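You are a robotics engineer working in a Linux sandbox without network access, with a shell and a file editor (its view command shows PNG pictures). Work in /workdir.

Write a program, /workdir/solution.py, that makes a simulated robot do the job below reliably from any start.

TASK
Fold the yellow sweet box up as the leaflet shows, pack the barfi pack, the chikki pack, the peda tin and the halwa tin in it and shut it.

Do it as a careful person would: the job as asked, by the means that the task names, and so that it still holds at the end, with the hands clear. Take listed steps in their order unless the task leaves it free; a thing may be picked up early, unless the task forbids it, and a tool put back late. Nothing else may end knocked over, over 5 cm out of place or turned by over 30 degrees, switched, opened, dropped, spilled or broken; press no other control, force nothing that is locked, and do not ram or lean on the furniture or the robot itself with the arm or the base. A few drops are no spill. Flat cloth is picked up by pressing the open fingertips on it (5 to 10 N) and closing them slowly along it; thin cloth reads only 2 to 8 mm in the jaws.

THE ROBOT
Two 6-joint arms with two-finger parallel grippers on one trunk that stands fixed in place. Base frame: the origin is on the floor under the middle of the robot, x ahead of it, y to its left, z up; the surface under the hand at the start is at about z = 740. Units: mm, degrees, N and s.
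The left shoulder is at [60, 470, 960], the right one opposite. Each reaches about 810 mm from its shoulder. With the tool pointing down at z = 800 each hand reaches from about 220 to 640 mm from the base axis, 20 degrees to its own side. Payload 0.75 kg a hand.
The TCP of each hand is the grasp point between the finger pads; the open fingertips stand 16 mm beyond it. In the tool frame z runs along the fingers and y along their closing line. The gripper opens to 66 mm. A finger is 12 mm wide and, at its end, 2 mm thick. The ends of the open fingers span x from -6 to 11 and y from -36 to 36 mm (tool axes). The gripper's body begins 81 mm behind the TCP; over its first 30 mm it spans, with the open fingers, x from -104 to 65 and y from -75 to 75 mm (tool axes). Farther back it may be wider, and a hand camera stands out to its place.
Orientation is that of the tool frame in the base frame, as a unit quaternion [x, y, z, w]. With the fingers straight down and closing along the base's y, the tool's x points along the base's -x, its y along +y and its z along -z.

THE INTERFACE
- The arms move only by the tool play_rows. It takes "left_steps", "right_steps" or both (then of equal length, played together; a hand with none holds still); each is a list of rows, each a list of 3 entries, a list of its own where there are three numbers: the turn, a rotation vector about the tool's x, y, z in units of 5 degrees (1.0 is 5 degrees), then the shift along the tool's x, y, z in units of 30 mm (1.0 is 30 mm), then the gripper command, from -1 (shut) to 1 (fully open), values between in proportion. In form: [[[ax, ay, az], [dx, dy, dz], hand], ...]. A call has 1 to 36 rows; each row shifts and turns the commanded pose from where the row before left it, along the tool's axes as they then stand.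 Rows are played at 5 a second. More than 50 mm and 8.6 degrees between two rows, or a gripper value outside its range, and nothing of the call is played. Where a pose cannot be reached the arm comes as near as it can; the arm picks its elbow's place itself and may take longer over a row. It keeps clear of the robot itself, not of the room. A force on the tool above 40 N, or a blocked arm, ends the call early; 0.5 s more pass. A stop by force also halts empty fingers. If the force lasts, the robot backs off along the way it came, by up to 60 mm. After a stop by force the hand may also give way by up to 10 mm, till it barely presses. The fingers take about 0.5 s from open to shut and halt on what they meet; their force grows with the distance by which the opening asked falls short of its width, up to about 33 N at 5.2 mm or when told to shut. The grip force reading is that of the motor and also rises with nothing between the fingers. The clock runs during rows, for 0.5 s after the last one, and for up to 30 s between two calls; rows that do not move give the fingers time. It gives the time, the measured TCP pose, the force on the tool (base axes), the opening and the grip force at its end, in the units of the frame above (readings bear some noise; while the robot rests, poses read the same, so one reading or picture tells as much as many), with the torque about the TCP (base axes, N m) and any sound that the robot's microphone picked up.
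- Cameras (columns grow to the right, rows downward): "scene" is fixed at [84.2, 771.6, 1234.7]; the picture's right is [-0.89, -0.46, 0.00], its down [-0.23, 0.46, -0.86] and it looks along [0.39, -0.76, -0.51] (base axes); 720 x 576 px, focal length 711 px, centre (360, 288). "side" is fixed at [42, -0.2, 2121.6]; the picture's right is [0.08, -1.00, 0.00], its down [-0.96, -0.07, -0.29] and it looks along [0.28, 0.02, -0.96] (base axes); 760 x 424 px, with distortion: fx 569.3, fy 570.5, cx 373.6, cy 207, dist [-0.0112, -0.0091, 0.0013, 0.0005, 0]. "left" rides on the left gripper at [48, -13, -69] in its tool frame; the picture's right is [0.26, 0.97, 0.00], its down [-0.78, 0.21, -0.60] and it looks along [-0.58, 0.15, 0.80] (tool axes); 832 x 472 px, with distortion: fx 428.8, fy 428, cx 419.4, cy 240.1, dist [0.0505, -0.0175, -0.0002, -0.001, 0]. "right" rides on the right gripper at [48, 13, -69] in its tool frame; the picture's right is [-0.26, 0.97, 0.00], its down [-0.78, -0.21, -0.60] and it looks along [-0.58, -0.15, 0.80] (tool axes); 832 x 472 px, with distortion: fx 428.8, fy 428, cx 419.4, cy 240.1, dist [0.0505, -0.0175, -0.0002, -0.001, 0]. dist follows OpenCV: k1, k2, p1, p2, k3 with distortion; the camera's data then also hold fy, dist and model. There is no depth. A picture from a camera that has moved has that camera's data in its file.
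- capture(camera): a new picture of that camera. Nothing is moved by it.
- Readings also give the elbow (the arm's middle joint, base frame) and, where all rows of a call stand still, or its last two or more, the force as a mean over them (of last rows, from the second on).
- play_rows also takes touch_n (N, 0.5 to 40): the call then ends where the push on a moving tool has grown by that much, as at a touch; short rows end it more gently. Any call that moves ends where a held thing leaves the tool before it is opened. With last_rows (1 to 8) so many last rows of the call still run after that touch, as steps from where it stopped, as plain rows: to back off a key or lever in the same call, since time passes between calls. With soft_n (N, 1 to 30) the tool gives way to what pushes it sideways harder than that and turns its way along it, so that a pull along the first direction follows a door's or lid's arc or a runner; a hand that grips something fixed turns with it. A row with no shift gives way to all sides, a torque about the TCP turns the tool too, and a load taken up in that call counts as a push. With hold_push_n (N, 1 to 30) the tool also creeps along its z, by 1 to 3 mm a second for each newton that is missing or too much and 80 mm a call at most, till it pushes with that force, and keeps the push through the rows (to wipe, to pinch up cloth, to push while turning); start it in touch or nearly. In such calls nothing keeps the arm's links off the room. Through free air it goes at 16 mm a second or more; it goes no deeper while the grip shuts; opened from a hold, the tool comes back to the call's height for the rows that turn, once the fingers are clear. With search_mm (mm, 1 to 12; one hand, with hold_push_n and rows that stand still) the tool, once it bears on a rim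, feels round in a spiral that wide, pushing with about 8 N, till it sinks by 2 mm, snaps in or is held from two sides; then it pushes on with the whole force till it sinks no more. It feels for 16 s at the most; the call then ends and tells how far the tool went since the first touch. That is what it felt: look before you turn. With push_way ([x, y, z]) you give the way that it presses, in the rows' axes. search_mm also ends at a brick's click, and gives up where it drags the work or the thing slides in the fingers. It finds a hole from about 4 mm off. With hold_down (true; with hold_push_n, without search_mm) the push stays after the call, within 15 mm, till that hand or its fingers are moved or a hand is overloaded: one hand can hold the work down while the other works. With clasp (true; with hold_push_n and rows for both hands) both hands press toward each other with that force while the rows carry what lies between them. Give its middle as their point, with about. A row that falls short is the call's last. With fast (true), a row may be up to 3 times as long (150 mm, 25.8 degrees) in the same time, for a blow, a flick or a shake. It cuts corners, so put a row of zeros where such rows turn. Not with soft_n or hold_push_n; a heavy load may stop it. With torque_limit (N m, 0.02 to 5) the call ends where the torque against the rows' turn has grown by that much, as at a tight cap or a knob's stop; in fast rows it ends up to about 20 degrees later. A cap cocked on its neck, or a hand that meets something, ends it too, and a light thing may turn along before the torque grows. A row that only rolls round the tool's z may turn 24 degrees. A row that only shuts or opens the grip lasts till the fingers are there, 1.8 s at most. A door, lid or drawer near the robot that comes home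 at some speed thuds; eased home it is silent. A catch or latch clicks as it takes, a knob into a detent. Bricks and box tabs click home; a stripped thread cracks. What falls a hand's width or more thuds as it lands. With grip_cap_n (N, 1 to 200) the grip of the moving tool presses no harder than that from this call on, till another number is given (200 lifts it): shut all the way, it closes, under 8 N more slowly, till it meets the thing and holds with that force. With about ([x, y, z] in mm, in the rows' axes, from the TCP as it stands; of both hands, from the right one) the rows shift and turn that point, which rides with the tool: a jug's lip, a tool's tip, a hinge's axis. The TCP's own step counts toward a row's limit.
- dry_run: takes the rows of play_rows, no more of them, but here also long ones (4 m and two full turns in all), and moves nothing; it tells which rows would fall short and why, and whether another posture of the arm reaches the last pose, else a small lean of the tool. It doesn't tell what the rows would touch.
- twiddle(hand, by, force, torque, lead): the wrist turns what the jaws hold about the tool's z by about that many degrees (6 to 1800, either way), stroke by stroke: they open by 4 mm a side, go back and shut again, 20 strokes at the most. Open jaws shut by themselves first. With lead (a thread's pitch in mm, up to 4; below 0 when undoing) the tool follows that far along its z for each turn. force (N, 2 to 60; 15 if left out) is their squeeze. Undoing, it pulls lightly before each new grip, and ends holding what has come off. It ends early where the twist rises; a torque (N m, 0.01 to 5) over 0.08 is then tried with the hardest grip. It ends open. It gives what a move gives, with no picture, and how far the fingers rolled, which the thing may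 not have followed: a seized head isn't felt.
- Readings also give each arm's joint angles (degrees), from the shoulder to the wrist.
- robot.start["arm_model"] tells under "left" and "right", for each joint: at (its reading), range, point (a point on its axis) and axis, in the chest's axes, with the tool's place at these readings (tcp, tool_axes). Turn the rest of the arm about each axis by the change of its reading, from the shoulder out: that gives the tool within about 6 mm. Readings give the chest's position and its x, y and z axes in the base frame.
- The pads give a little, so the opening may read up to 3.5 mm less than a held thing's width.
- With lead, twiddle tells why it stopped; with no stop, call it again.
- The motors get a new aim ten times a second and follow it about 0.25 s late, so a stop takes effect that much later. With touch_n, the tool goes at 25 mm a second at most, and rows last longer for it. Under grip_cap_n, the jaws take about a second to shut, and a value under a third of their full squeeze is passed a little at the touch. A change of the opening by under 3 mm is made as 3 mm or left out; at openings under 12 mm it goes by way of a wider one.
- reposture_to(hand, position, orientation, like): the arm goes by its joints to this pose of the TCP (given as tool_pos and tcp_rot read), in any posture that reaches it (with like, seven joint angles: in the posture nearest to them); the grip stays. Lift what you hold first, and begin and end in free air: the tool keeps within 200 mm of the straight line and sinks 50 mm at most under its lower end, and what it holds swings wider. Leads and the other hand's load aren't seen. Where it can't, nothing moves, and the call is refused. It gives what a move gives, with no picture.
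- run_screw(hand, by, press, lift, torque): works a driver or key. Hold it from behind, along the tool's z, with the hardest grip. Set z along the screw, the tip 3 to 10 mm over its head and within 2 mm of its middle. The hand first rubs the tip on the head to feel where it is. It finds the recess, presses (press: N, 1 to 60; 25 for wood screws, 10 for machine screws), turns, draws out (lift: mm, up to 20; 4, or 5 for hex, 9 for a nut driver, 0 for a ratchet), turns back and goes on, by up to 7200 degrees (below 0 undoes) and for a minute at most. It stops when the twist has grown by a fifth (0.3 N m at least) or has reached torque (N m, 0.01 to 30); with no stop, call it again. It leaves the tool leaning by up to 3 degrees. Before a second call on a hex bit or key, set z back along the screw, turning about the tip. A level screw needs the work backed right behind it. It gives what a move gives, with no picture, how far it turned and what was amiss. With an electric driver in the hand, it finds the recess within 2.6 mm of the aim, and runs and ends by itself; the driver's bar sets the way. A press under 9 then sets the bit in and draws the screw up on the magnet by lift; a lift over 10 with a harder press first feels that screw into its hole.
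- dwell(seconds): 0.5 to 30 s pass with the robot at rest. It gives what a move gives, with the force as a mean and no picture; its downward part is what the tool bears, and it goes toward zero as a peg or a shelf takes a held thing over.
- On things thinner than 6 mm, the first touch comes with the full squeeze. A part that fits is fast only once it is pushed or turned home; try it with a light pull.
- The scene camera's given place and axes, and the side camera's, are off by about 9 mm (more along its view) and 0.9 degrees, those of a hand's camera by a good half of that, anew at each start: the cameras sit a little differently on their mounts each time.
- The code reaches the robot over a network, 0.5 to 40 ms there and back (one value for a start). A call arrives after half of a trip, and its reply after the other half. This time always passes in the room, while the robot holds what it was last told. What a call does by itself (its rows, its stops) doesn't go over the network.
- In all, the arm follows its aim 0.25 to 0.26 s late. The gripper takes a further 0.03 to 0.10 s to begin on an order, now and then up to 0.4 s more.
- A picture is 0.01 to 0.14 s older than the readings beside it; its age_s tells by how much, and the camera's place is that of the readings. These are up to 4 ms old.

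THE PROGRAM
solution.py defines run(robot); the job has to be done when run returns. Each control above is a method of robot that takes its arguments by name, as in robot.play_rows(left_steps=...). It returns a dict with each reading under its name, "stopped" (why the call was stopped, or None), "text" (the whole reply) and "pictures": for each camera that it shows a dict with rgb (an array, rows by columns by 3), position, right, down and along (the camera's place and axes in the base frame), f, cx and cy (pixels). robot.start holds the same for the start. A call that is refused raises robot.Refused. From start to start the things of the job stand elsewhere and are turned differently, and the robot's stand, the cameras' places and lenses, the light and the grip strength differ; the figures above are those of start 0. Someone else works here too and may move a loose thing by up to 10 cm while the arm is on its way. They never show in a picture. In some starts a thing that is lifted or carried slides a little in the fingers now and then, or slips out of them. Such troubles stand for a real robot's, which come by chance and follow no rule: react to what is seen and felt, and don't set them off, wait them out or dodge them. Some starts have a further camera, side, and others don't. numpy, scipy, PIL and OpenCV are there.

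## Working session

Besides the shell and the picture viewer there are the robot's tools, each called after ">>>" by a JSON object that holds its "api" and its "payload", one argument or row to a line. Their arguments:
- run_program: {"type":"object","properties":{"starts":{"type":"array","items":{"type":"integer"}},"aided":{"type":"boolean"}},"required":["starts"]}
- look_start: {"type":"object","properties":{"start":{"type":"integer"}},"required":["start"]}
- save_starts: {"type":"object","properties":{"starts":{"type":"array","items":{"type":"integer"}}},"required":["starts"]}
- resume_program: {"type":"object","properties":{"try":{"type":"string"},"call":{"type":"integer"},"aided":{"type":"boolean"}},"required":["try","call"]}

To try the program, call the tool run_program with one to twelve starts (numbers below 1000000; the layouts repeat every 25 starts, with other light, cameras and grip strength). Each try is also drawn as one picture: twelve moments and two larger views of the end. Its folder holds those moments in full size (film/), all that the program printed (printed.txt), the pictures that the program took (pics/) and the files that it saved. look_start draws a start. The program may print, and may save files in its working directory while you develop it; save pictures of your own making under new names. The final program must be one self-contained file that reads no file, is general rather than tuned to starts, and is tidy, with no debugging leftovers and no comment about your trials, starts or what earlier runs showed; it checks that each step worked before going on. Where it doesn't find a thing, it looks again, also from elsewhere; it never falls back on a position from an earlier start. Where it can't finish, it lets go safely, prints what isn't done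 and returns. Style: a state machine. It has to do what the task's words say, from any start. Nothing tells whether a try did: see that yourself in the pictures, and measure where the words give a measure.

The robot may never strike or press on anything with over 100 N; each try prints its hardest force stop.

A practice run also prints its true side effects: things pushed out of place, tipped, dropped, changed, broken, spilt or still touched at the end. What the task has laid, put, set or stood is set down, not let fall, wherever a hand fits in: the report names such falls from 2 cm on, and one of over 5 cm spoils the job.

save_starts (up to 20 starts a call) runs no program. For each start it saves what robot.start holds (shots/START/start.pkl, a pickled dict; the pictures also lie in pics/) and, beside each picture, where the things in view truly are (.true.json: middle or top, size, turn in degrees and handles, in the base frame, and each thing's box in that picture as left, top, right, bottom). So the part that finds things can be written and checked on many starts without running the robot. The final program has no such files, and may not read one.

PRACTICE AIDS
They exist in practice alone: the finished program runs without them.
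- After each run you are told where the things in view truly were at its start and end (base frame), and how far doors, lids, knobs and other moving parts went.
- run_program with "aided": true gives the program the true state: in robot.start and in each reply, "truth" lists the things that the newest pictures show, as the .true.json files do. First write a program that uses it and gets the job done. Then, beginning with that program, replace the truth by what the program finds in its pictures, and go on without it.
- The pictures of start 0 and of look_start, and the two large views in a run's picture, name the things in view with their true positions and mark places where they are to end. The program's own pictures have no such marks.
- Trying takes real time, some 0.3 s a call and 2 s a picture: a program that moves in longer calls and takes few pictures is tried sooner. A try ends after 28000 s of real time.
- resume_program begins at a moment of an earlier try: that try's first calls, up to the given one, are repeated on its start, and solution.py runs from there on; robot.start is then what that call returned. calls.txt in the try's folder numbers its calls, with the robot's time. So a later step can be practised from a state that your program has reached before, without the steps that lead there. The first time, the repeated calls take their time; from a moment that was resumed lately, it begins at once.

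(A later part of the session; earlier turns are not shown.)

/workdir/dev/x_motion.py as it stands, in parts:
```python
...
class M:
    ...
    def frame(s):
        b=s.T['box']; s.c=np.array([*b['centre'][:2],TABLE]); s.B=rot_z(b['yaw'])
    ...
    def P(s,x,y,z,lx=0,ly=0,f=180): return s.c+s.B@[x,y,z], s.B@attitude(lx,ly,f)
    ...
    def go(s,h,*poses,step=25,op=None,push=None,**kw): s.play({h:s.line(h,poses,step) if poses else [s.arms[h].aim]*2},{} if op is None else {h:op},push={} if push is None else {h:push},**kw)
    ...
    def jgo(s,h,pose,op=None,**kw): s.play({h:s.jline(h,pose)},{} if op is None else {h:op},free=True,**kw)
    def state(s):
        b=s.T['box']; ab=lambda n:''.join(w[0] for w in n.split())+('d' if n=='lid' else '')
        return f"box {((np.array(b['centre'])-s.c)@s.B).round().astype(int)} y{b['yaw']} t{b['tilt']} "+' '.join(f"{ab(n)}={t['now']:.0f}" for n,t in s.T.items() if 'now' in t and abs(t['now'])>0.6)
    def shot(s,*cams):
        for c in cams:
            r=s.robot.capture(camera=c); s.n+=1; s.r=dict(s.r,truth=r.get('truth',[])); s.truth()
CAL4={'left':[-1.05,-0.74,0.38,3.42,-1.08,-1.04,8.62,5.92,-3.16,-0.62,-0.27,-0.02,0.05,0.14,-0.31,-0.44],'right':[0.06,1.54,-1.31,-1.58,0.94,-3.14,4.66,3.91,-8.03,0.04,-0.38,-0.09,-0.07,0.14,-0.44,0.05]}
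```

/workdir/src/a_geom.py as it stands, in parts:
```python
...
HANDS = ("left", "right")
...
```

```bash
cd /workdir && ls && ls dev src runs && cat src/a_geom.py src/b_arm.py
```

```text
dev
pics
runs
shots
solution.py
src
start0
v
dev:
base0.py
cam0.py
e1.py
fit0.py
jfit.py
k0.py
kin.py
mock.py
mont.py
truth.py
x_motion.py

runs:
003_start0
004_start0
005_start2
005_start4
006_start4
007_start4
008_start4

src:
a_geom.py
b_arm.py
import numpy as np
import cv2
from scipy.spatial.transform import Rotation

TABLE = 740.0
HANDS = ("left", "right")
SIGN = {"left": -1, "right": 1}
DOWN = np.diag([-1.0, 1.0, -1.0])


class Trouble(Exception):
    """A step did not work and cannot be mended."""


# ---------------------------------------------------------------- geometry

def rot_y(a):
    c, s = np.cos(np.radians(a)), np.sin(np.radians(a))
    return np.array([[c, 0, s], [0, 1, 0], [-s, 0, c]])


def rot_z(a):
    c, s = np.cos(np.radians(a)), np.sin(np.radians(a))
    return np.array([[c, -s, 0], [s, c, 0], [0, 0, 1]])


def rot(vector):
    """Rotation matrix of a rotation vector in degrees."""
    return cv2.Rodrigues(np.radians(np.asarray(vector, float)))[0]


def rot_vector(matrix):
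    return np.degrees(Rotation.from_matrix(matrix).as_rotvec())


def nearest_rotation(matrix):
    u, _, v = np.linalg.svd(matrix)
    return u @ v


def wrap(a):
    return (a + 180.0) % 360.0 - 180.0


def attitude(lean_x, lean_y, facing):
    """Fingers down, the body leaning towards +x and +y, the camera side at the bearing 'facing'."""
    return rot([-lean_y, lean_x, 0]) @ rot_z(facing - 180.0) @ DOWN


# ---------------------------------------------------------------- arms

UPPER, FORE, TO_TCP, TO_TIP = 305.94, 300.0, 199.7, 215.7
JOINT_LOW = np.array([-175, -104, 2, -175, -105, -175.0])
JOINT_HIGH = np.array([175, 70, 178, 175, 126, 175.0])
STIFFNESS = np.array([130.0, 250.0, 230.0, 35.0, 80.0, 15.0])       # N m per radian

# The hand as boxes (low and high corner) in tool axes, from the point between the fingertips.
HAND_BOXES = np.array([[(-30, -75, -122), (24, 75, -92)],           # rail
                       [(20, -28, -102), (66, 28, -74)],            # camera
                       [(-104, -28, -156), (-30, 28, -104)],        # housing
                       [(-33, -33, -245), (33, 33, -122)]], float)  # motor and wrist
# A finger's sections: distance from its end, half width, inner and outer face.
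FINGER = np.array([(0, 6, 0, 2), (20, 12, 2, 11), (40, 18, 3.5, 21), (55, 25, 5, 26), (70, 30, 6, 29), (92, 24, 8, 29)], float)


def finger_points(opening, side, sections=FINGER):
    return np.array([(x * half, side * (opening / 2 + y), -back) for back, half, inner, outer in sections
                     for x in (-1, 1) for y in (inner, outer)])


def hand_points(opening):
    """Points spread over the hand's outside, in tool axes."""
    points = [finger_points(opening, -1), finger_points(opening, 1)]
    for low, high in HAND_BOXES:
        grid = [np.linspace(a, b, int((b - a) / 30) + 2) for a, b in zip(low, high)]
        points.append(np.stack(np.meshgrid(*grid), -1).reshape(-1, 3))
    return np.vstack(points)


def distance_to_hand(points, tip, tool, opening):
    """Distance of each point from a hand at that pose; 0 or less inside it."""
    p = (points - tip) @ tool
    middle, half = HAND_BOXES.mean(1), (HAND_BOXES[:, 1] - HAND_BOXES[:, 0]) / 2
    gaps = np.abs(p[:, None] - middle) - half
    body = (np.linalg.norm(np.maximum(gaps, 0), axis=2) + np.minimum(gaps.max(2), 0)).min(1)
    back, across = -p[:, 2], np.abs(p[:, 1]) - opening / 2
    width, inner, outer = (np.interp(back, FINGER[:, 0], FINGER[:, k]) for k in (1, 2, 3))
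    gaps = np.c_[np.abs(p[:, 0]) - width, np.maximum(inner - across, across - outer), np.maximum(-back, back - 92)]
    return np.minimum(body, np.linalg.norm(np.maximum(gaps, 0), axis=1) + np.minimum(gaps.max(1), 0))


def shoulder(hand):
    return np.array([60.0, -470.0 * SIGN[hand], 960.0])


def forward(hand, q):
    """Wrist point, tool axes, elbow point and joint axes at the joint angles q."""
    s = SIGN[hand]
    waist = rot_z(s * q[0])
    elbow = shoulder(hand) + waist @ rot_y(q[1]) @ [60.0, 0, 300.0]
    fore = waist @ rot_y(q[1] + q[2])
    rolled = fore @ rot_z(s * q[3])
    tool = rolled @ rot_y(q[4]) @ rot_z(s * q[5])
    axes = np.array([[0, 0, s], waist[:, 1], waist[:, 1], s * fore[:, 2], rolled[:, 1], s * tool[:, 2]])
    return elbow + FORE * fore[:, 2], tool, elbow, axes


def inverse(hand, wrist, tool, near=None):
    """Joint angles for a wrist point and tool axes; a point too far off is pulled into reach."""
    s = SIGN[hand]
    d = wrist - shoulder(hand)
    length = np.linalg.norm(d)
    bearing, slope = np.degrees(np.arctan2(d[1], d[0])), np.degrees(np.arccos(d[2] / length))
    length = np.clip(length, 60.0, UPPER + FORE - 0.5)
    upper = slope - np.degrees(np.arccos((UPPER ** 2 + length ** 2 - FORE ** 2) / (2 * UPPER * length)))
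    fore = slope + np.degrees(np.arccos((FORE ** 2 + length ** 2 - UPPER ** 2) / (2 * FORE * length)))
    w = (rot_z(bearing) @ rot_y(fore)).T @ tool
    q = np.array([s * bearing, upper - 11.31, fore - upper + 11.31,
                  s * np.degrees(np.arctan2(w[1, 2], w[0, 2])),
                  np.degrees(np.arccos(np.clip(w[2, 2], -1, 1))),
                  s * np.degrees(np.arctan2(w[2, 1], -w[2, 0]))])
    if near is not None:
        other = np.r_[q[:3], wrap(q[3] + 180), -q[4], wrap(q[5] + 180)]
        if np.abs(other - near).sum() < np.abs(q - near).sum():
            return other
    return q


def gravity_torque(hand, q):
    wrist, tool, elbow, axes = forward(hand, q)
    top = shoulder(hand)
    moments = [0.8 * (elbow - top) / 2 + 0.7 * ((elbow + wrist) / 2 - top) + wrist + 90 * tool[:, 2] - top,
               0.7 * (wrist - elbow) / 2 + wrist + 90 * tool[:, 2] - elbow, 90 * tool[:, 2], 90 * tool[:, 2]]
    return np.array([0.0] + [9.81e-3 * (m[0] * a[1] - m[1] * a[0]) for m, a in zip(moments, axes[1:5])] + [0.0])


class Arm:
    """One arm: what it reads, where it truly is, and the rows that bring its fingertips to a pose."""

    def __init__(self, hand, reading):
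        self.hand = hand
        self.errors = np.zeros(16)      # joint offsets (6), camera shift (3) and turn (3), sag (4)
        self.lead_up = np.array([0.05, 0.25, 0.35, 0.1, 0.15, 0.25])
        self.lead_down = np.array([-0.08, -1.15, -0.25, -0.15, -0.25, -0.2])
        self.going_up = np.zeros(6, bool)
        self.push = np.zeros(3)
        self.opening = reading[hand + "_width"]
        self.read(reading)
        self.adopt()

    def read(self, reading):
        listed = np.array(reading[self.hand + "_joint angles"], float)[[0, 1, 3, 4, 5, 6]]
        self.read_tool = Rotation.from_quat(reading[self.hand + "_tcp_rot"]).as_matrix()
        self.read_tcp = np.array(reading[self.hand + "_tool_pos"], float)
        self.q = listed
        self.width = reading[self.hand + "_width"]
        self.force = np.array(reading[self.hand + "_wrist_force"], float)

    def adopt(self):
        """Take the pose as it is read for the commanded one, as the robot does after a stop."""
        self.commanded = (self.read_tcp, self.read_tool)
        self.aim = self.q.copy()

    def deviation(self, q, errors=None):
        errors = self.errors if errors is None else errors
        return errors[:6] + np.r_[0, errors[12:16], 0] * gravity_torque(self.hand, q)

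    def tip(self, q=None):
        """True place of the point between the fingertips, and the true tool axes."""
        q = self.q if q is None else q
        wrist, tool, _, _ = forward(self.hand, q + self.deviation(q))
        return wrist + TO_TIP * tool[:, 2], tool

    def joints_for(self, tip, tool, near=None):
        true = inverse(self.hand, tip - TO_TIP * tool[:, 2], tool, near)
        return true - self.deviation(true - self.errors[:6])

    def strain(self, q, force):
        """How far the soft joints must be commanded past q for the fingertips to push with that force."""
        wrist, tool, elbow, axes = forward(self.hand, q)
        levers = wrist + TO_TIP * tool[:, 2] - np.array([shoulder(self.hand)] * 2 + [elbow] + [wrist] * 3)
        return np.degrees(np.cross(axes, levers) @ force / 1000 / STIFFNESS)

    def row(self, q, opening, push):
        """The row that takes the joints on to q, leading each by what its friction holds it back."""
        change = q - self.aim
        moving = np.abs(change) > 0.03
        self.going_up = np.where(moving, change > 0, self.going_up)
        lead = np.where(self.going_up, self.lead_up, self.lead_down)
        if np.any(push):
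            lead = np.where(moving, lead, (self.lead_up + self.lead_down) / 2) + self.strain(q, push)
        self.push = push
        wrist, tool, _, _ = forward(self.hand, q + lead)
        tcp = wrist + TO_TCP * tool[:, 2]
        old_tcp, old_tool = self.commanded
        self.commanded, self.aim, self.opening = (tcp, tool), q, opening
        return [(rot_vector(old_tool.T @ tool) / 5).tolist(), (old_tool.T @ (tcp - old_tcp) / 30).tolist(),
                float(np.clip(opening / 33.0 - 1, -1, 1))]

    def learn(self, gain):
        """After a move through free air, correct the leads by what the joints have missed."""
        miss = np.clip(self.aim - self.q, -1.5, 1.5) * gain
        self.lead_up = self.lead_up + miss * np.where(self.going_up, 1.0, 0.6)
        self.lead_down = self.lead_down + miss * np.where(self.going_up, 0.6, 1.0)
```

```bash
cd /workdir && cat dev/x_motion.py dev/e1.py dev/mock.py dev/truth.py dev/mont.py
```

```text
import pickle, sys, os
np.set_printoptions(precision=1, suppress=True, linewidth=200)
class M:
    def __init__(s, robot):
        s.robot=robot; s.r=robot.start; s.arms={h:Arm(h,s.r) for h in HANDS}; s.T={}; s.truth(); s.n=0; s.log=[]
    def truth(s):
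        for t in s.r.get('truth',[]): s.T[t['name'].replace('yellow sweet box','').strip() or 'box']=t
    def frame(s):
        b=s.T['box']; s.c=np.array([*b['centre'][:2],TABLE]); s.B=rot_z(b['yaw'])
    def drag(s,x,y,yaw,z=4):
        P=s.P; G={'left':(0,130,0,15,90),'right':(0,-60,0,-15,270)}
        W=lambda h,z:P(G[h][0],G[h][1],z,*G[h][2:])
        s.play({h:s.jline(h,W(h,60)) for h in HANDS},{h:0 for h in HANDS},free=True,tag=None)
        s.play({h:s.line(h,[W(h,12)],12) for h in HANDS},free=True,tag=None)
        s.play({h:s.line(h,[W(h,z)],5) for h in HANDS},tag=None)
        s.play({h:[s.arms[h].aim]*2 for h in HANDS},push={h:(0,0,-9) for h in HANDS},tag='press')
        s.c=np.array([x,y,TABLE]); s.B=rot_z(yaw)
        a=s.arms; n=int(max(np.linalg.norm(a[h].tip()[0]-W(h,z)[0]) for h in HANDS)/8)+1
        s.play({h:s.line(h,[W(h,z)],np.linalg.norm(a[h].tip(a[h].aim)[0]-W(h,z)[0])/n+1e-6) for h in HANDS},tag='drag')
        s.play({h:s.line(h,[W(h,15),W(h,70)],10) for h in HANDS},tag=None,free=True,push={h:(0,0,0) for h in HANDS})
        if "MOCK" not in globals(): s.frame()
    def P(s,x,y,z,lx=0,ly=0,f=180): return s.c+s.B@[x,y,z], s.B@attitude(lx,ly,f)
    def line(s,h,poses,step,turn=5):
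        a=s.arms[h]; p,R=a.tip(a.aim); q=a.aim; out=[]
        for p1,R1 in poses:
            v=rot_vector(R.T@R1); n=max(1,int(np.ceil(max(np.linalg.norm(p1-p)/step,np.linalg.norm(v)/turn))))
            for i in range(1,n+1):
                q=a.joints_for(p+(p1-p)*i/n,R@rot(v*i/n),q); out.append(q)
            p,R=p1,R1
        Q=np.array(out)
        if Q[:,2].min()<24 or abs(Q[:,4]).min()<10 or abs(Q[:,5]).max()>170: print('  !limit',h,Q[:,2].min(),abs(Q[:,4]).min(),abs(Q[:,5]).max())
        return out
    def jline(s,h,pose,step=25):
        a=s.arms[h]; q1=a.joints_for(*pose); q=a.aim
        n=int(max(np.linalg.norm(a.tip(q1)[0]-a.tip(q)[0])/step,np.abs(q1-q)[3:].sum()/5,np.abs(q1-q)[:3].sum()/3))+1
        return [q+(q1-q)*i/n for i in range(1,n+1)]
    def play(s,paths,op={},free=False,still=1,tag='',push={},ramp=2,**kw):
        f0={h:s.arms[h].push for h in paths}; f1={h:(s.B@np.array(push[h],float) if h in push else f0[h]) for h in paths}
        s.clear(paths,op)
        n=max(len(p) for p in paths.values())+still
        for k in range(0,n,36):
            rows={h+'_steps':[s.arms[h].row(p[min(i,len(p)-1)],op.get(h,s.arms[h].opening),f0[h]+(f1[h]-f0[h])*min(1,(i+1)/ramp)) for i in range(k,min(n,k+36))] for h,p in paths.items()}
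            s.r=s.robot.play_rows(**rows,**kw); s.truth(); s.n+=1
            for a in s.arms.values(): a.read(s.r)
            extra=[l for l in s.r['text'].split('\n') if not l.startswith(('left_','right_','time_s','chest','truth','left joints','right joints'))]
            s.log.append({h:(a.q.copy(),a.aim.copy(),a.commanded,a.going_up.copy(),s.r.get(h+'_mean force',a.force),a.force,s.r[h+'_torque']) for h,a in s.arms.items()})
            if extra: print('   >>',extra)
            if s.r['stopped']:
                print('   STOP',s.r['stopped'])
                for h in paths: s.arms[h].adopt()
                break
        for h in paths:
            a=s.arms[h]
            if tag is not None: print(s.n,tag,h[0],'tip',(a.tip()[0]-s.c)@s.B,'err',(a.tip()[0]-a.tip(a.aim)[0])@s.B,'F',(a.force@s.B).round().astype(int),s.state())
            if free: a.learn(.6)
    def go(s,h,*poses,step=25,op=None,push=None,**kw): s.play({h:s.line(h,poses,step) if poses else [s.arms[h].aim]*2},{} if op is None else {h:op},push={} if push is None else {h:push},**kw)
    def clear(s,paths,op):
        d=1e9; zmin=1e9
        for i in range(max(len(p) for p in paths.values())):
            T={h:(*a.tip(paths[h][min(i,len(paths[h])-1)] if h in paths else a.aim),op.get(h,a.opening)) for h,a in s.arms.items()}
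            for h,g in (HANDS,HANDS[::-1]):
                X=T[h][0]+hand_points(T[h][2])@T[h][1].T; d=min(d,distance_to_hand(X,*T[g]).min()); zmin=min(zmin,X[48:,2].min()-TABLE)
        if d<15 or zmin<12: print('  !clear hands %.0f table %.0f'%(d,zmin))
    def jgo(s,h,pose,op=None,**kw): s.play({h:s.jline(h,pose)},{} if op is None else {h:op},free=True,**kw)
    def state(s):
        b=s.T['box']; ab=lambda n:''.join(w[0] for w in n.split())+('d' if n=='lid' else '')
        return f"box {((np.array(b['centre'])-s.c)@s.B).round().astype(int)} y{b['yaw']} t{b['tilt']} "+' '.join(f"{ab(n)}={t['now']:.0f}" for n,t in s.T.items() if 'now' in t and abs(t['now'])>0.6)
    def shot(s,*cams):
        for c in cams:
            r=s.robot.capture(camera=c); s.n+=1; s.r=dict(s.r,truth=r.get('truth',[])); s.truth()
CAL4={'left':[-1.05,-0.74,0.38,3.42,-1.08,-1.04,8.62,5.92,-3.16,-0.62,-0.27,-0.02,0.05,0.14,-0.31,-0.44],'right':[0.06,1.54,-1.31,-1.58,0.94,-3.14,4.66,3.91,-8.03,0.04,-0.38,-0.09,-0.07,0.14,-0.44,0.05]}
def run(robot):
    m=M(robot); m.frame(); P=m.P
    for h in HANDS: m.arms[h].errors=np.array(CAL4[h])
    L,R='left','right'
    m.drag(375,-80,0)
    def F(x,z,lx,y=-40):
        p,Rm=P(x,y,z,lx,-20,270); s=np.sign((Rm[:,1]@m.B)[0]); return p-s*33*Rm[:,1],Rm
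    m.go(R,F(143,60,12),op=66,free=True,tag='near')
    H=(-12,28,265)
    m.jgo(L,P(30,25,50,*H),tag=None)
    m.go(L,P(30,25,12,*H),free=True,tag='near')
    m.go(L,P(30,25,5.5,*H),step=4,tag='touch')
    m.go(L,push=(0,0,-20),tag='press')
    m.go(R,F(140,12,12),free=True,tag='near')
    m.go(R,F(140,1,12),step=4,tag='table')
    m.go(R,F(130,1,12),step=3,tag='edge')
    m.go(R,push=(-5,0,0),tag='push')
    for x,z in ((130,6),(129,12),(126,18),(120,23),(110,28),(98,33),(85,36)): m.go(R,F(x,z,12),step=3,tag='lift%d'%z)
    m.shot('scene','right')
    m.go(R,F(100,40,12),F(120,40,12),step=8,tag='off',push=(0,0,0))
    m.shot('scene')
    pickle.dump(m.log,open('log.pkl','wb'))
"""Offline stand-in that only follows rows; used to check reach and clearance before a real try."""
import sys, pickle, json, glob, numpy as np, os
from scipy.spatial.transform import Rotation as Rot
class Mock:
    class Refused(Exception): pass
    def __init__(s,st,G):
        s.G=G; s.start=pickle.load(open(f'/workdir/shots/{st}/start.pkl','rb')); T={}
        for f in glob.glob(f'/workdir/shots/{st}/pics/*.true.json'):
            for t in json.load(open(f))['things']: T[t['name']]=t
        s.start['truth']=list(T.values()); s.r=dict(s.start)
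        s.cmd={h:(np.array(s.r[h+'_tool_pos']),Rot.from_quat(s.r[h+'_tcp_rot']).as_matrix()) for h in('left','right')}
    def play_rows(s,left_steps=None,right_steps=None,**kw):
        s.r=dict(s.r,text='',truth=[])
        for h,rows in (('left',left_steps),('right',right_steps)):
            p,R=s.cmd[h]
            for a,d,g in rows or []:
                if np.linalg.norm(a)*5>8.6 and not (np.linalg.norm(a[:2])<1e-3) or np.linalg.norm(d)*30>50: print('ROW TOO LONG',h,a,d)
                p=p+R@np.array(d)*30; R=R@Rot.from_rotvec(np.radians(a)*5).as_matrix(); s.r[h+'_width']=33*(g+1)
            s.cmd[h]=p,R; q=s.G['inverse'](h,p-199.7*R[:,2],R)
            s.r[h+'_tool_pos']=p; s.r[h+'_tcp_rot']=Rot.from_matrix(R).as_quat(); s.r[h+'_joint angles']=np.insert(q,2,0)
        return s.r
    def capture(s,camera): return {'truth':[],'pictures':{}}
if __name__=='__main__':
    os.chdir('/tmp'); G={}; exec(open('/workdir/solution.py').read(),G); G['MOCK']=True; G['run'](Mock(int(sys.argv[1]),G))
import json, glob, numpy as np
def truth(i):
    T={}
    for f in glob.glob(f'/workdir/shots/{i}/pics/*.true.json'):
        for t in json.load(open(f))['things']: T[t['name'].replace('yellow sweet box','').strip() or 'box']=t
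    return T
def boxframe(T):
    # least squares yaw from symmetric parts
    b=T['box']; yaw=np.radians(b['yaw']); c=np.array(b['centre'][:2])
    d=np.zeros(2)
    u=np.array([-np.sin(yaw),np.cos(yaw)])
    for n in ('lid flap','lid','inner wall','wall top'):
        if n in T:
            v=np.array(T[n]['centre'][:2])-c; d+=v*(v@u)
    yaw=np.arctan2(-d[0],d[1])
    return c,yaw
import cv2, numpy as np, sys
def mont(ims,cols,out,scale=1.0,labels=None):
    ims=[cv2.resize(i,None,fx=scale,fy=scale,interpolation=cv2.INTER_AREA if scale<1 else cv2.INTER_CUBIC) for i in ims]
    H=max(i.shape[0] for i in ims); W=max(i.shape[1] for i in ims)
    rows=(len(ims)+cols-1)//cols
    M=np.zeros((rows*H,cols*W,3),np.uint8)
    for k,i in enumerate(ims):
        i=np.ascontiguousarray(i)
        if labels: cv2.putText(i,str(labels[k]),(4,18),0,0.6,(0,0,255),2)
        M[k//cols*H:k//cols*H+i.shape[0],k%cols*W:k%cols*W+i.shape[1]]=i
    cv2.imwrite(out,M)
if __name__=='__main__':
    fs=sys.argv[4:]
    mont([cv2.imread(f) for f in fs],int(sys.argv[2]),sys.argv[1],float(sys.argv[3]),[f.split('/')[-1][:-4] for f in fs])
```

View /workdir/start0/pics/000_scene.png

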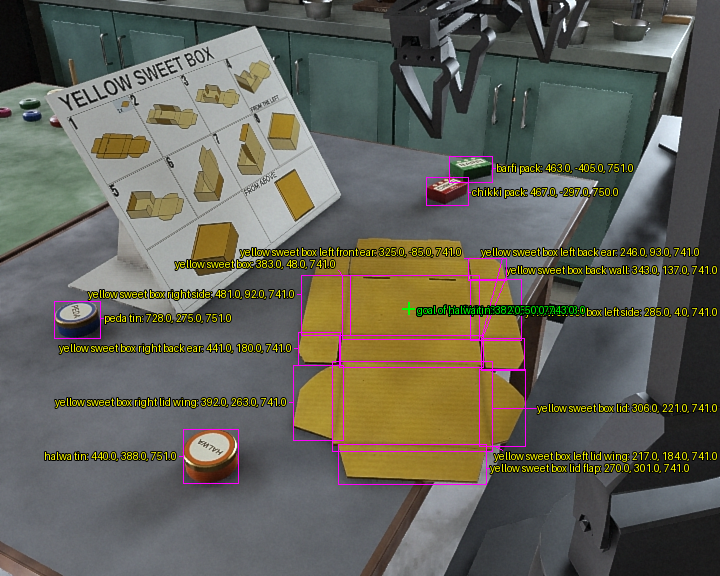

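```bash
cd /workdir && cat runs/008_start4/printed.txt; ls runs/008_start4 runs/008_start4/pics runs/008_start4/film; cat shots/4/pics/000_scene.true.json | python3 -c "
import json,sys
d=json.load(sys.stdin)
for t in d['things']: print(t)
"
```

```text
4 press l tip [ -1.2 130.7   4.1] err [-1.1  0.7  0.2] F [0 0 6] box [0 1 1] y13.0 t0 
4 press r tip [ -2.6 -61.1   1.9] err [-2.6 -1.1 -2.1] F [-1  0  4] box [0 1 1] y13.0 t0 
5 drag l tip [  0.4 136.7   3.3] err [ 0.4  6.7 -0.7] F [-1  3 10] box [10  7  1] y4.0 t0 llw=1
5 drag r tip [ -2.2 -61.    2. ] err [-2.2 -1.  -2. ] F [-1  1  6] box [10  7  1] y4.0 t0 llw=1
7 near r tip [111.7 -42.6  65.6] err [ 1.  -1.4 -1.2] F [-12  -6   1] box [0 0 2] y4.0 t0 llw=1
10 near l tip [28.2 24.6 12.1] err [-1.8 -0.4  0.1] F [-4  7  4] box [0 0 2] y4.0 t0 llw=1
11 touch l tip [30.3 24.1  6.8] err [ 0.3 -1.   1.3] F [-2  6  4] box [0 0 2] y4.0 t0 llw=1
12 press l tip [29.2 27.4  2.2] err [-0.8  2.3 -3.2] F [ 2 -4 16] box [-1  1  1] y4.0 t0 llw=1
13 near r tip [107.9 -40.2  19.4] err [0.2 1.  0.6] F [1 1 3] box [-1  1  1] y4.0 t0 llw=1
14 table r tip [108.1 -40.3   7.4] err [ 0.4  0.9 -0.3] F [-11  -6   3] box [-1  1  1] y4.0 t0 llw=1
15 edge r tip [100.7 -43.3   6.8] err [ 2.9 -2.1 -1. ] F [14  6 -3] box [-1  1  1] y4.0 t0 llw=1
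16 push r tip [ 99.9 -43.3   6.9] err [ 2.2 -2.1 -0.8] F [10  3  1] box [-1  1  1] y4.0 t0 llw=1
17 lift6 r tip [ 97.6 -44.7   7.9] err [-0.2 -3.5 -4.8] F [12  3 -3] box [-2  1  1] y3.0 t0 llw=1 rs=1
18 lift12 r tip [ 95.4 -44.7  13.3] err [-1.4 -3.5 -5.4] F [12  3 -4] box [-3  1  1] y3.0 t0 llw=1 rs=7
19 lift18 r tip [ 94.  -46.8  16.7] err [ 0.3 -5.6 -8. ] F [17  6 -5] box [-4  1  1] y2.0 t0 llw=1 rs=10
20 lift23 r tip [ 76.3 -37.   20.7] err [-11.4   4.2  -9.1] F [11  7 -4] box [-5  1  1] y2.0 t0 llw=1
21 lift28 r tip [ 66.7 -37.8  25.2] err [-11.    3.4  -9.6] F [ 8  3 -4] box [-5  1  1] y2.0 t0 llw=1
22 lift33 r tip [ 56.2 -37.5  33.1] err [-9.6  3.7 -6.7] F [ 9  5 -3] box [-5  1  1] y2.0 t0 llw=1
23 lift36 r tip [ 43.6 -38.1  36.7] err [-9.1  3.1 -6. ] F [ 4  2 -4] box [-5  1  1] y2.0 t0 llw=1
26 off r tip [ 86.8 -39.7  47.9] err [-0.9  1.5  1.1] F [-9 -3  1] box [-5  1  1] y2.0 t0 llw=1
runs/008_start4:
calls.txt
film
film.png
log.pkl
pics
printed.txt
solution.py

runs/008_start4/film:
00_0s.png
01_8s.png
02_14s.png
03_14s.png
04_26s.png
05_31s.png
06_36s.png
07_41s.png
08_46s.png
09_46s.png
10_48s.png
11_48s.png

runs/008_start4/pics:
000_left.json
000_left.png
000_right.json
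000_right.png
000_scene.json
000_scene.png
000_side.json
000_side.png
030_scene.json
030_scene.png
031_right.json
031_right.png
033_scene.json
033_scene.png
{'name': 'yellow sweet box', 'centre': [381.0, -28.0, 741.0], 'size': [163.0, 143.0, 3.0], 'yaw': 13.0, 'tilt': 0, 'foot_top_z': [740.0, 743.0], 'box': [324, 291, 443, 345]}
{'name': 'barfi pack', 'centre': [377.0, -422.0, 751.0], 'size': [62.0, 44.0, 22.0], 'yaw': -134.0, 'tilt': 0, 'foot_top_z': [740.0, 762.0], 'box': [376, 204, 412, 227]}
{'name': 'yellow sweet box inside', 'top': [381.0, -26.0, 743.0], 'size': [136.0, 106.0], 'yaw': 13.0}
{'name': 'chikki pack', 'centre': [495.0, -452.0, 750.0], 'size': [62.0, 40.0, 20.0], 'yaw': -146.0, 'tilt': 0, 'foot_top_z': [740.0, 760.0], 'box': [323, 199, 357, 218]}
{'name': 'peda tin', 'centre': [536.0, 279.0, 751.0], 'size': [50.0, 50.0, 22.0], 'yaw': -115.0, 'tilt': 0, 'foot_top_z': [740.0, 762.0], 'box': [212, 418, 256, 460]}
{'name': 'halwa tin', 'centre': [580.0, 379.0, 751.0], 'size': [50.0, 50.0, 22.0], 'yaw': -88.0, 'tilt': 0, 'foot_top_z': [740.0, 762.0], 'box': [142, 478, 193, 528]}
{'name': 'yellow sweet box lid', 'centre': [338.0, 157.0, 741.0], 'moves': 'turns', 'axis': [0.97, 0.23, 0.0], 'pivot': [353.0, 92.0, 741.0], 'now': -0.0, 'shut_open': [90.0, 0.0], 'box': [341, 357, 477, 431]}
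{'name': 'yellow sweet box back wall', 'centre': [359.0, 67.0, 741.0], 'moves': 'turns', 'axis': [0.97, 0.23, 0.0], 'pivot': [365.0, 42.0, 741.0], 'now': -0.0, 'shut_open': [90.0, 0.0], 'box': [334, 337, 451, 367]}
{'name': 'yellow sweet box left lid wing', 'centre': [243.0, 137.0, 741.0], 'handles': [[225.0, 146.0, 741.0]], 'moves': 'turns', 'axis': [-0.23, 0.97, 0.0], 'pivot': [263.0, 139.0, 741.0], 'now': 0.0, 'shut_open': [90.0, 0.0], 'box': [449, 359, 503, 415]}
{'name': 'yellow sweet box left front ear', 'centre': [300.0, -147.0, 741.0], 'handles': [[315.0, -167.0, 741.0]], 'moves': 'turns', 'axis': [-0.97, -0.23, 0.0], 'pivot': [292.0, -119.0, 741.0], 'now': -0.0, 'shut_open': [90.0, 0.0], 'box': [415, 274, 449, 291]}
{'name': 'yellow sweet box left back ear', 'centre': [255.0, 42.0, 741.0], 'handles': [[260.0, 66.0, 741.0]], 'moves': 'turns', 'axis': [0.97, 0.23, 0.0], 'pivot': [261.0, 14.0, 741.0], 'now': 0.0, 'shut_open': [90.0, 0.0], 'box': [444, 333, 481, 359]}
{'name': 'yellow sweet box lid flap', 'centre': [318.0, 242.0, 741.0], 'handles': [[315.0, 255.0, 741.0]], 'moves': 'turns', 'axis': [0.97, 0.23, 0.0], 'pivot': [323.0, 221.0, 741.0], 'now': 0.0, 'shut_open': [90.0, 0.0], 'box': [358, 418, 473, 454]}
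{'name': 'yellow sweet box front wall', 'centre': [404.0, -122.0, 741.0], 'moves': 'turns', 'axis': [-0.97, -0.23, 0.0], 'pivot': [398.0, -97.0, 741.0], 'now': -0.0, 'shut_open': [90.0, 0.0], 'box': [321, 276, 421, 298]}
{'name': 'yellow sweet box right lid wing', 'centre': [431.0, 182.0, 741.0], 'handles': [[443.0, 197.0, 741.0]], 'moves': 'turns', 'axis': [0.23, -0.97, 0.0], 'pivot': [413.0, 174.0, 741.0], 'now': 0.0, 'shut_open': [90.0, 0.0], 'box': [314, 368, 353, 427]}
{'name': 'yellow sweet box wall top', 'centre': [410.0, -150.0, 741.0], 'moves': 'turns', 'axis': [-0.97, -0.23, 0.0], 'pivot': [410.0, -147.0, 741.0], 'now': -0.0, 'shut_open': [90.0, 0.0], 'box': [323, 275, 413, 282]}
{'name': 'yellow sweet box inner wall', 'centre': [417.0, -178.0, 741.0], 'handles': [[421.0, -195.0, 741.0]], 'moves': 'turns', 'axis': [-0.97, -0.23, 0.0], 'pivot': [411.0, -154.0, 741.0], 'now': -0.0, 'shut_open': [90.0, 0.0], 'box': [322, 262, 412, 281]}
```

```bash
cd /workdir && cat > dev/e2.py <<'EOF'
def run(robot):
    m=M(robot); m.frame(); P=m.P
    for h in HANDS: m.arms[h].errors=np.array(CAL4[h])
    L,R='left','right'
    def F(y,z,ly,x=0,op=66):
        p,Rm=P(x,y,z,0,ly,180); s=np.sign((Rm[:,1]@m.B)[1]); return p+s*op/2*Rm[:,1],Rm
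    H=(-10,22,180)
    m.jgo(R,F(-190,50,-52),op=66,tag='near')
    m.jgo(L,P(0,-50,50,*H),op=0,tag=None)
    m.go(L,P(0,-50,12,*H),free=True,tag='near')
    m.go(L,P(0,-50,4.5,*H),step=4,tag='touch')
    m.go(L,push=(0,0,-20),tag='press')
    m.go(R,F(-188,12,-52),free=True,tag='near')
    m.go(R,F(-188,1.5,-52),step=4,tag='table')
    m.go(R,push=(0,0,-4),tag='table')
    m.shot('right')
    for y in (-178,-174,-168,-160): m.go(R,F(y,1.5,-52),step=3,tag='in%d'%y)
    m.shot('right','scene')
    m.go(R,push=(0,0,0),tag='table')
    for y,z in ((-160,8),(-158,16),(-155,25),(-150,35),(-142,45),(-130,60),(-110,70)): m.go(R,F(y,z,-52),step=3,tag='lift%d'%z)
    m.shot('scene','right')
    m.go(R,F(-150,60,-52),F(-200,60,-52),step=8,tag='off',push=(0,0,0))
    m.shot('scene')
    print(m.state())
EOF
cat > dev/mk.sh <<'EOF'
#!/bin/sh
cd /workdir && cat src/a_geom.py src/b_arm.py dev/x_motion.py dev/$1.py > solution.py && python3 dev/mock.py ${2:-4} | grep -A1 -E '!|ROW'
exit 0
EOF
chmod +x dev/mk.sh; dev/mk.sh e2
```

```text
  !clear hands 6 table 50
   >> ['']
--
  !clear hands -11 table 50
   >> ['']
--
  !clear hands -7 table 50
   >> ['']
```

>>> {"api": "run_program", "payload": {
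  "starts": [4],
  "aided": true
}}

```text
start 4: the program ran to its end; ended at 43 s after 28 calls; force stops 0; side effects: sweet box is still touched; picture: runs/009_start4/film.png
truly, at the start (base frame, mm): yellow sweet box middle [381.0, -28.0, 741.0], turned 13.0 degrees; barfi pack middle [377.0, -422.0, 751.0], turned -134.0 degrees; yellow sweet box inside top [381.0, -26.0, 743.0], turned 13.0 degrees; chikki pack middle [495.0, -452.0, 750.0], turned -146.0 degrees; peda tin middle [536.0, 279.0, 751.0], turned -115.0 degrees; halwa tin middle [580.0, 379.0, 751.0], turned -88.0 degrees; yellow sweet box lid middle [338.0, 157.0, 741.0], turned to -0.0 degrees (shut 90.0, open 0.0); yellow sweet box back wall middle [359.0, 67.0, 741.0], turned to -0.0 degrees (shut 90.0, open 0.0); yellow sweet box left lid wing middle [243.0, 137.0, 741.0], turned to 0.0 degrees (shut 90.0, open 0.0); yellow sweet box left front ear middle [300.0, -147.0, 741.0], turned to -0.0 degrees (shut 90.0, open 0.0); yellow sweet box left back ear middle [255.0, 42.0, 741.0], turned to 0.0 degrees (shut 90.0, open 0.0); yellow sweet box lid flap middle [318.0, 242.0, 741.0], turned to 0.0 degrees (shut 90.0, open 0.0); yellow sweet box front wall middle [404.0, -122.0, 741.0], turned to -0.0 degrees (shut 90.0, open 0.0); yellow sweet box right lid wing middle [431.0, 182.0, 741.0], turned to 0.0 degrees (shut 90.0, open 0.0); yellow sweet box wall top middle [410.0, -150.0, 741.0], turned to -0.0 degrees (shut 90.0, open 0.0); yellow sweet box inner wall middle [417.0, -178.0, 741.0], turned to -0.0 degrees (shut 90.0, open 0.0)
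truly, at the end (base frame, mm): yellow sweet box middle [380.0, -26.0, 741.0], turned 14.0 degrees; barfi pack middle [377.0, -422.0, 751.0], turned -134.0 degrees; yellow sweet box inside top [380.0, -24.0, 743.0], turned 14.0 degrees; chikki pack middle [495.0, -452.0, 750.0], turned -146.0 degrees; peda tin middle [536.0, 279.0, 751.0], turned -115.0 degrees; halwa tin middle [580.0, 379.0, 751.0], turned -88.0 degrees; yellow sweet box front wall middle [404.0, -120.0, 741.0], turned to 0.0 degrees (shut 90.0, open 0.0); yellow sweet box wall top middle [411.0, -148.0, 742.0], turned to 0.0 degrees (shut 90.0, open 0.0); yellow sweet box inner wall middle [418.0, -176.0, 742.0], turned to 0.0 degrees (shut 90.0, open 0.0); yellow sweet box left side middle [276.0, -51.0, 742.0], turned to 0.1 degrees (shut 90.0, open 0.0); yellow sweet box left front ear middle [300.0, -146.0, 742.0], turned to 0.0 degrees (shut 90.0, open 0.0); yellow sweet box right side middle [485.0, 0.0, 741.0], turned to 0.0 degrees (shut 90.0, open 0.0); yellow sweet box right front ear middle [508.0, -95.0, 742.0], turned to 0.0 degrees (shut 90.0, open 0.0); yellow sweet box back wall middle [357.0, 69.0, 741.0], turned to 0.0 degrees (shut 90.0, open 0.0); yellow sweet box left back ear middle [253.0, 43.0, 742.0], turned to 0.0 degrees (shut 90.0, open 0.0); yellow sweet box right back ear middle [461.0, 94.0, 742.0], turned to 0.0 degrees (shut 90.0, open 0.0)
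truly, parts that move: yellow sweet box lid turns from 90 (shut) to 0 (open) degrees: -0 at the start, -0 to -0 on the way, -0 at the end; yellow sweet box back wall turns from 90 (shut) to 0 (open) degrees: -0 at the start, -0 to -0 on the way, 0 at the end; yellow sweet box left lid wing turns from 90 (shut) to 0 (open) degrees: 0 at the start, 0 to 0 on the way, 0 at the end; yellow sweet box left front ear turns from 90 (shut) to 0 (open) degrees: -0 at the start, -0 to -0 on the way, 0 at the end; yellow sweet box left back ear turns from 90 (shut) to 0 (open) degrees: 0 at the start, 0 to 0 on the way, 0 at the end; yellow sweet box lid flap turns from 90 (shut) to 0 (open) degrees: 0 at the start, 0 to 0 on the way, 0 at the end; yellow sweet box front wall turns from 90 (shut) to 0 (open) degrees: -0 at the start, -0 to -0 on the way, 0 at the end; yellow sweet box right lid wing turns from 90 (shut) to 0 (open) degrees: 0 at the start, 0 to 0 on the way, 0 at the end
2 near r tip [   0.2 -167.8   77.9] err [0.1 1.9 1.9] F [1 1 3] box [0 0 1] y13.0 t0 
4 near l tip [ -0.1 -50.2  12.7] err [-0.1 -0.2  0.8] F [0 0 2] box [0 0 1] y13.0 t0 
5 touch l tip [ -0.6 -49.1   3.4] err [-0.6  0.9 -1. ] F [-3  9  4] box [0 0 1] y13.0 t0 
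6 press l tip [ -1.3 -48.5   2. ] err [-1.3  1.5 -2.4] F [ 3 -8 17] box [0 1 1] y13.0 t0 
7 near r tip [   0.8 -167.    39.1] err [0.8 0.7 1.1] F [-5 -1  4] box [0 1 1] y13.0 t0 
8 table r tip [  -0.7 -166.8   26.8] err [-0.7  0.9 -0.7] F [-5 -1  4] box [0 1 1] y13.0 t0 
9 table r tip [  -1.3 -167.7   25.4] err [-1.3 -0.1 -2.2] F [1 0 0] box [0 1 1] y13.0 t0 
11 in-178 r tip [  -2.  -160.    24.2] err [-2.  -2.4 -3.3] F [-4  0  1] box [0 1 1] y13.0 t0 
12 in-174 r tip [  -0.6 -157.5   25.5] err [-0.6 -3.8 -2. ] F [ 1 -3  2] box [0 1 1] y13.0 t0 
13 in-168 r tip [   0.3 -157.    25.2] err [ 0.3 -9.3 -2.3] F [ 0 -4  6] box [0 1 1] y13.0 t0 
14 in-160 r tip [   1.7 -156.6   24.8] err [  1.7 -16.9  -2.7] F [-3 -9  8] box [0 2 1] y14.0 t0 
17 table r tip [   2.6 -156.4   25.1] err [  2.6 -16.7  -2.4] F [-9 -9  7] box [0 2 1] y14.0 t0 
18 lift8 r tip [  -4.  -138.4   31.1] err [-4.   1.2 -2.9] F [ 2  0 -5] box [0 2 1] y14.0 t0 
19 lift16 r tip [  -0.7 -137.9   40.2] err [-0.7 -0.3 -1.8] F [ 5  1 -6] box [0 2 1] y14.0 t0 
20 lift25 r tip [  -0.9 -135.1   50. ] err [-0.9 -0.5 -1. ] F [ 7  0 -6] box [-1  2  1] y14.0 t0 
21 lift35 r tip [  -1.3 -131.7   60.2] err [-1.3 -2.1 -0.8] F [ 3  0 -4] box [-1  2  1] y14.0 t0 
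22 lift45 r tip [  -0.4 -123.2   70.9] err [-0.4 -1.5 -0.1] F [ 0  0 -5] box [-1  2  1] y14.0 t0 
  !clear hands 6 table 50
23 lift60 r tip [  -1.6 -110.9   87. ] err [-1.6 -1.2  1. ] F [ 1  1 -5] box [-1  2  1] y14.0 t0 
  !clear hands -11 table 50
24 lift70 r tip [   5.4 -101.5   93.7] err [  5.4 -11.9  -2.3] F [-1 -6 -4] box [-1  2  1] y14.0 t0 
  !clear hands -7 table 50
27 off r tip [  -0.8 -179.1   86.5] err [-0.8  0.6  0.5] F [ 7  0 -4] box [-1  2  1] y14.0 t0 
box [-1  2  1] y14.0 t0
```

```bash
cd /workdir && ls runs/009_start4/pics && python3 dev/mont.py v/a.png 2 1.0 runs/009_start4/pics/0[1-9]*_right.png runs/009_start4/pics/01*_scene.png
```

```text
000_left.json
000_left.png
000_right.json
000_right.png
000_scene.json
000_scene.png
000_side.json
000_side.png
013_right.json
013_right.png
019_right.json
019_right.png
020_scene.json
020_scene.png
031_scene.json
031_scene.png
032_right.json
032_right.png
034_scene.json
034_scene.png[ WARN:0@0.038] global loadsave.cpp:275 findDecoder imread_('runs/009_start4/pics/01*_scene.png'): can't open/read file: check file path/integrity
Traceback (most recent call last):
  File "/workdir/dev/mont.py", line 14, in <module>
    mont([cv2.imread(f) for f in fs],int(sys.argv[2]),sys.argv[1],float(sys.argv[3]),[f.split('/')[-1][:-4] for f in fs])
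    ~~~~^^^^^^^^^^^^^^^^^^^^^^^^^^^^^^^^^^^^^^^^^^^^^^^^^^^^^^^^^^^^^^^^^^^^^^^^^^^^^^^^^^^^^^^^^^^^^^^^^^^^^^^^^^^^^^^^^
  File "/workdir/dev/mont.py", line 3, in mont
    ims=[cv2.resize(i,None,fx=scale,fy=scale,interpolation=cv2.INTER_AREA if scale<1 else cv2.INTER_CUBIC) for i in ims]
         ~~~~~~~~~~^^^^^^^^^^^^^^^^^^^^^^^^^^^^^^^^^^^^^^^^^^^^^^^^^^^^^^^^^^^^^^^^^^^^^^^^^^^^^^^^^^^^^^^
cv2.error: OpenCV(4.12.0) /io/opencv/modules/imgproc/src/resize.cpp:4208: error: (-215:Assertion failed) !ssize.empty() in function 'resize'
```

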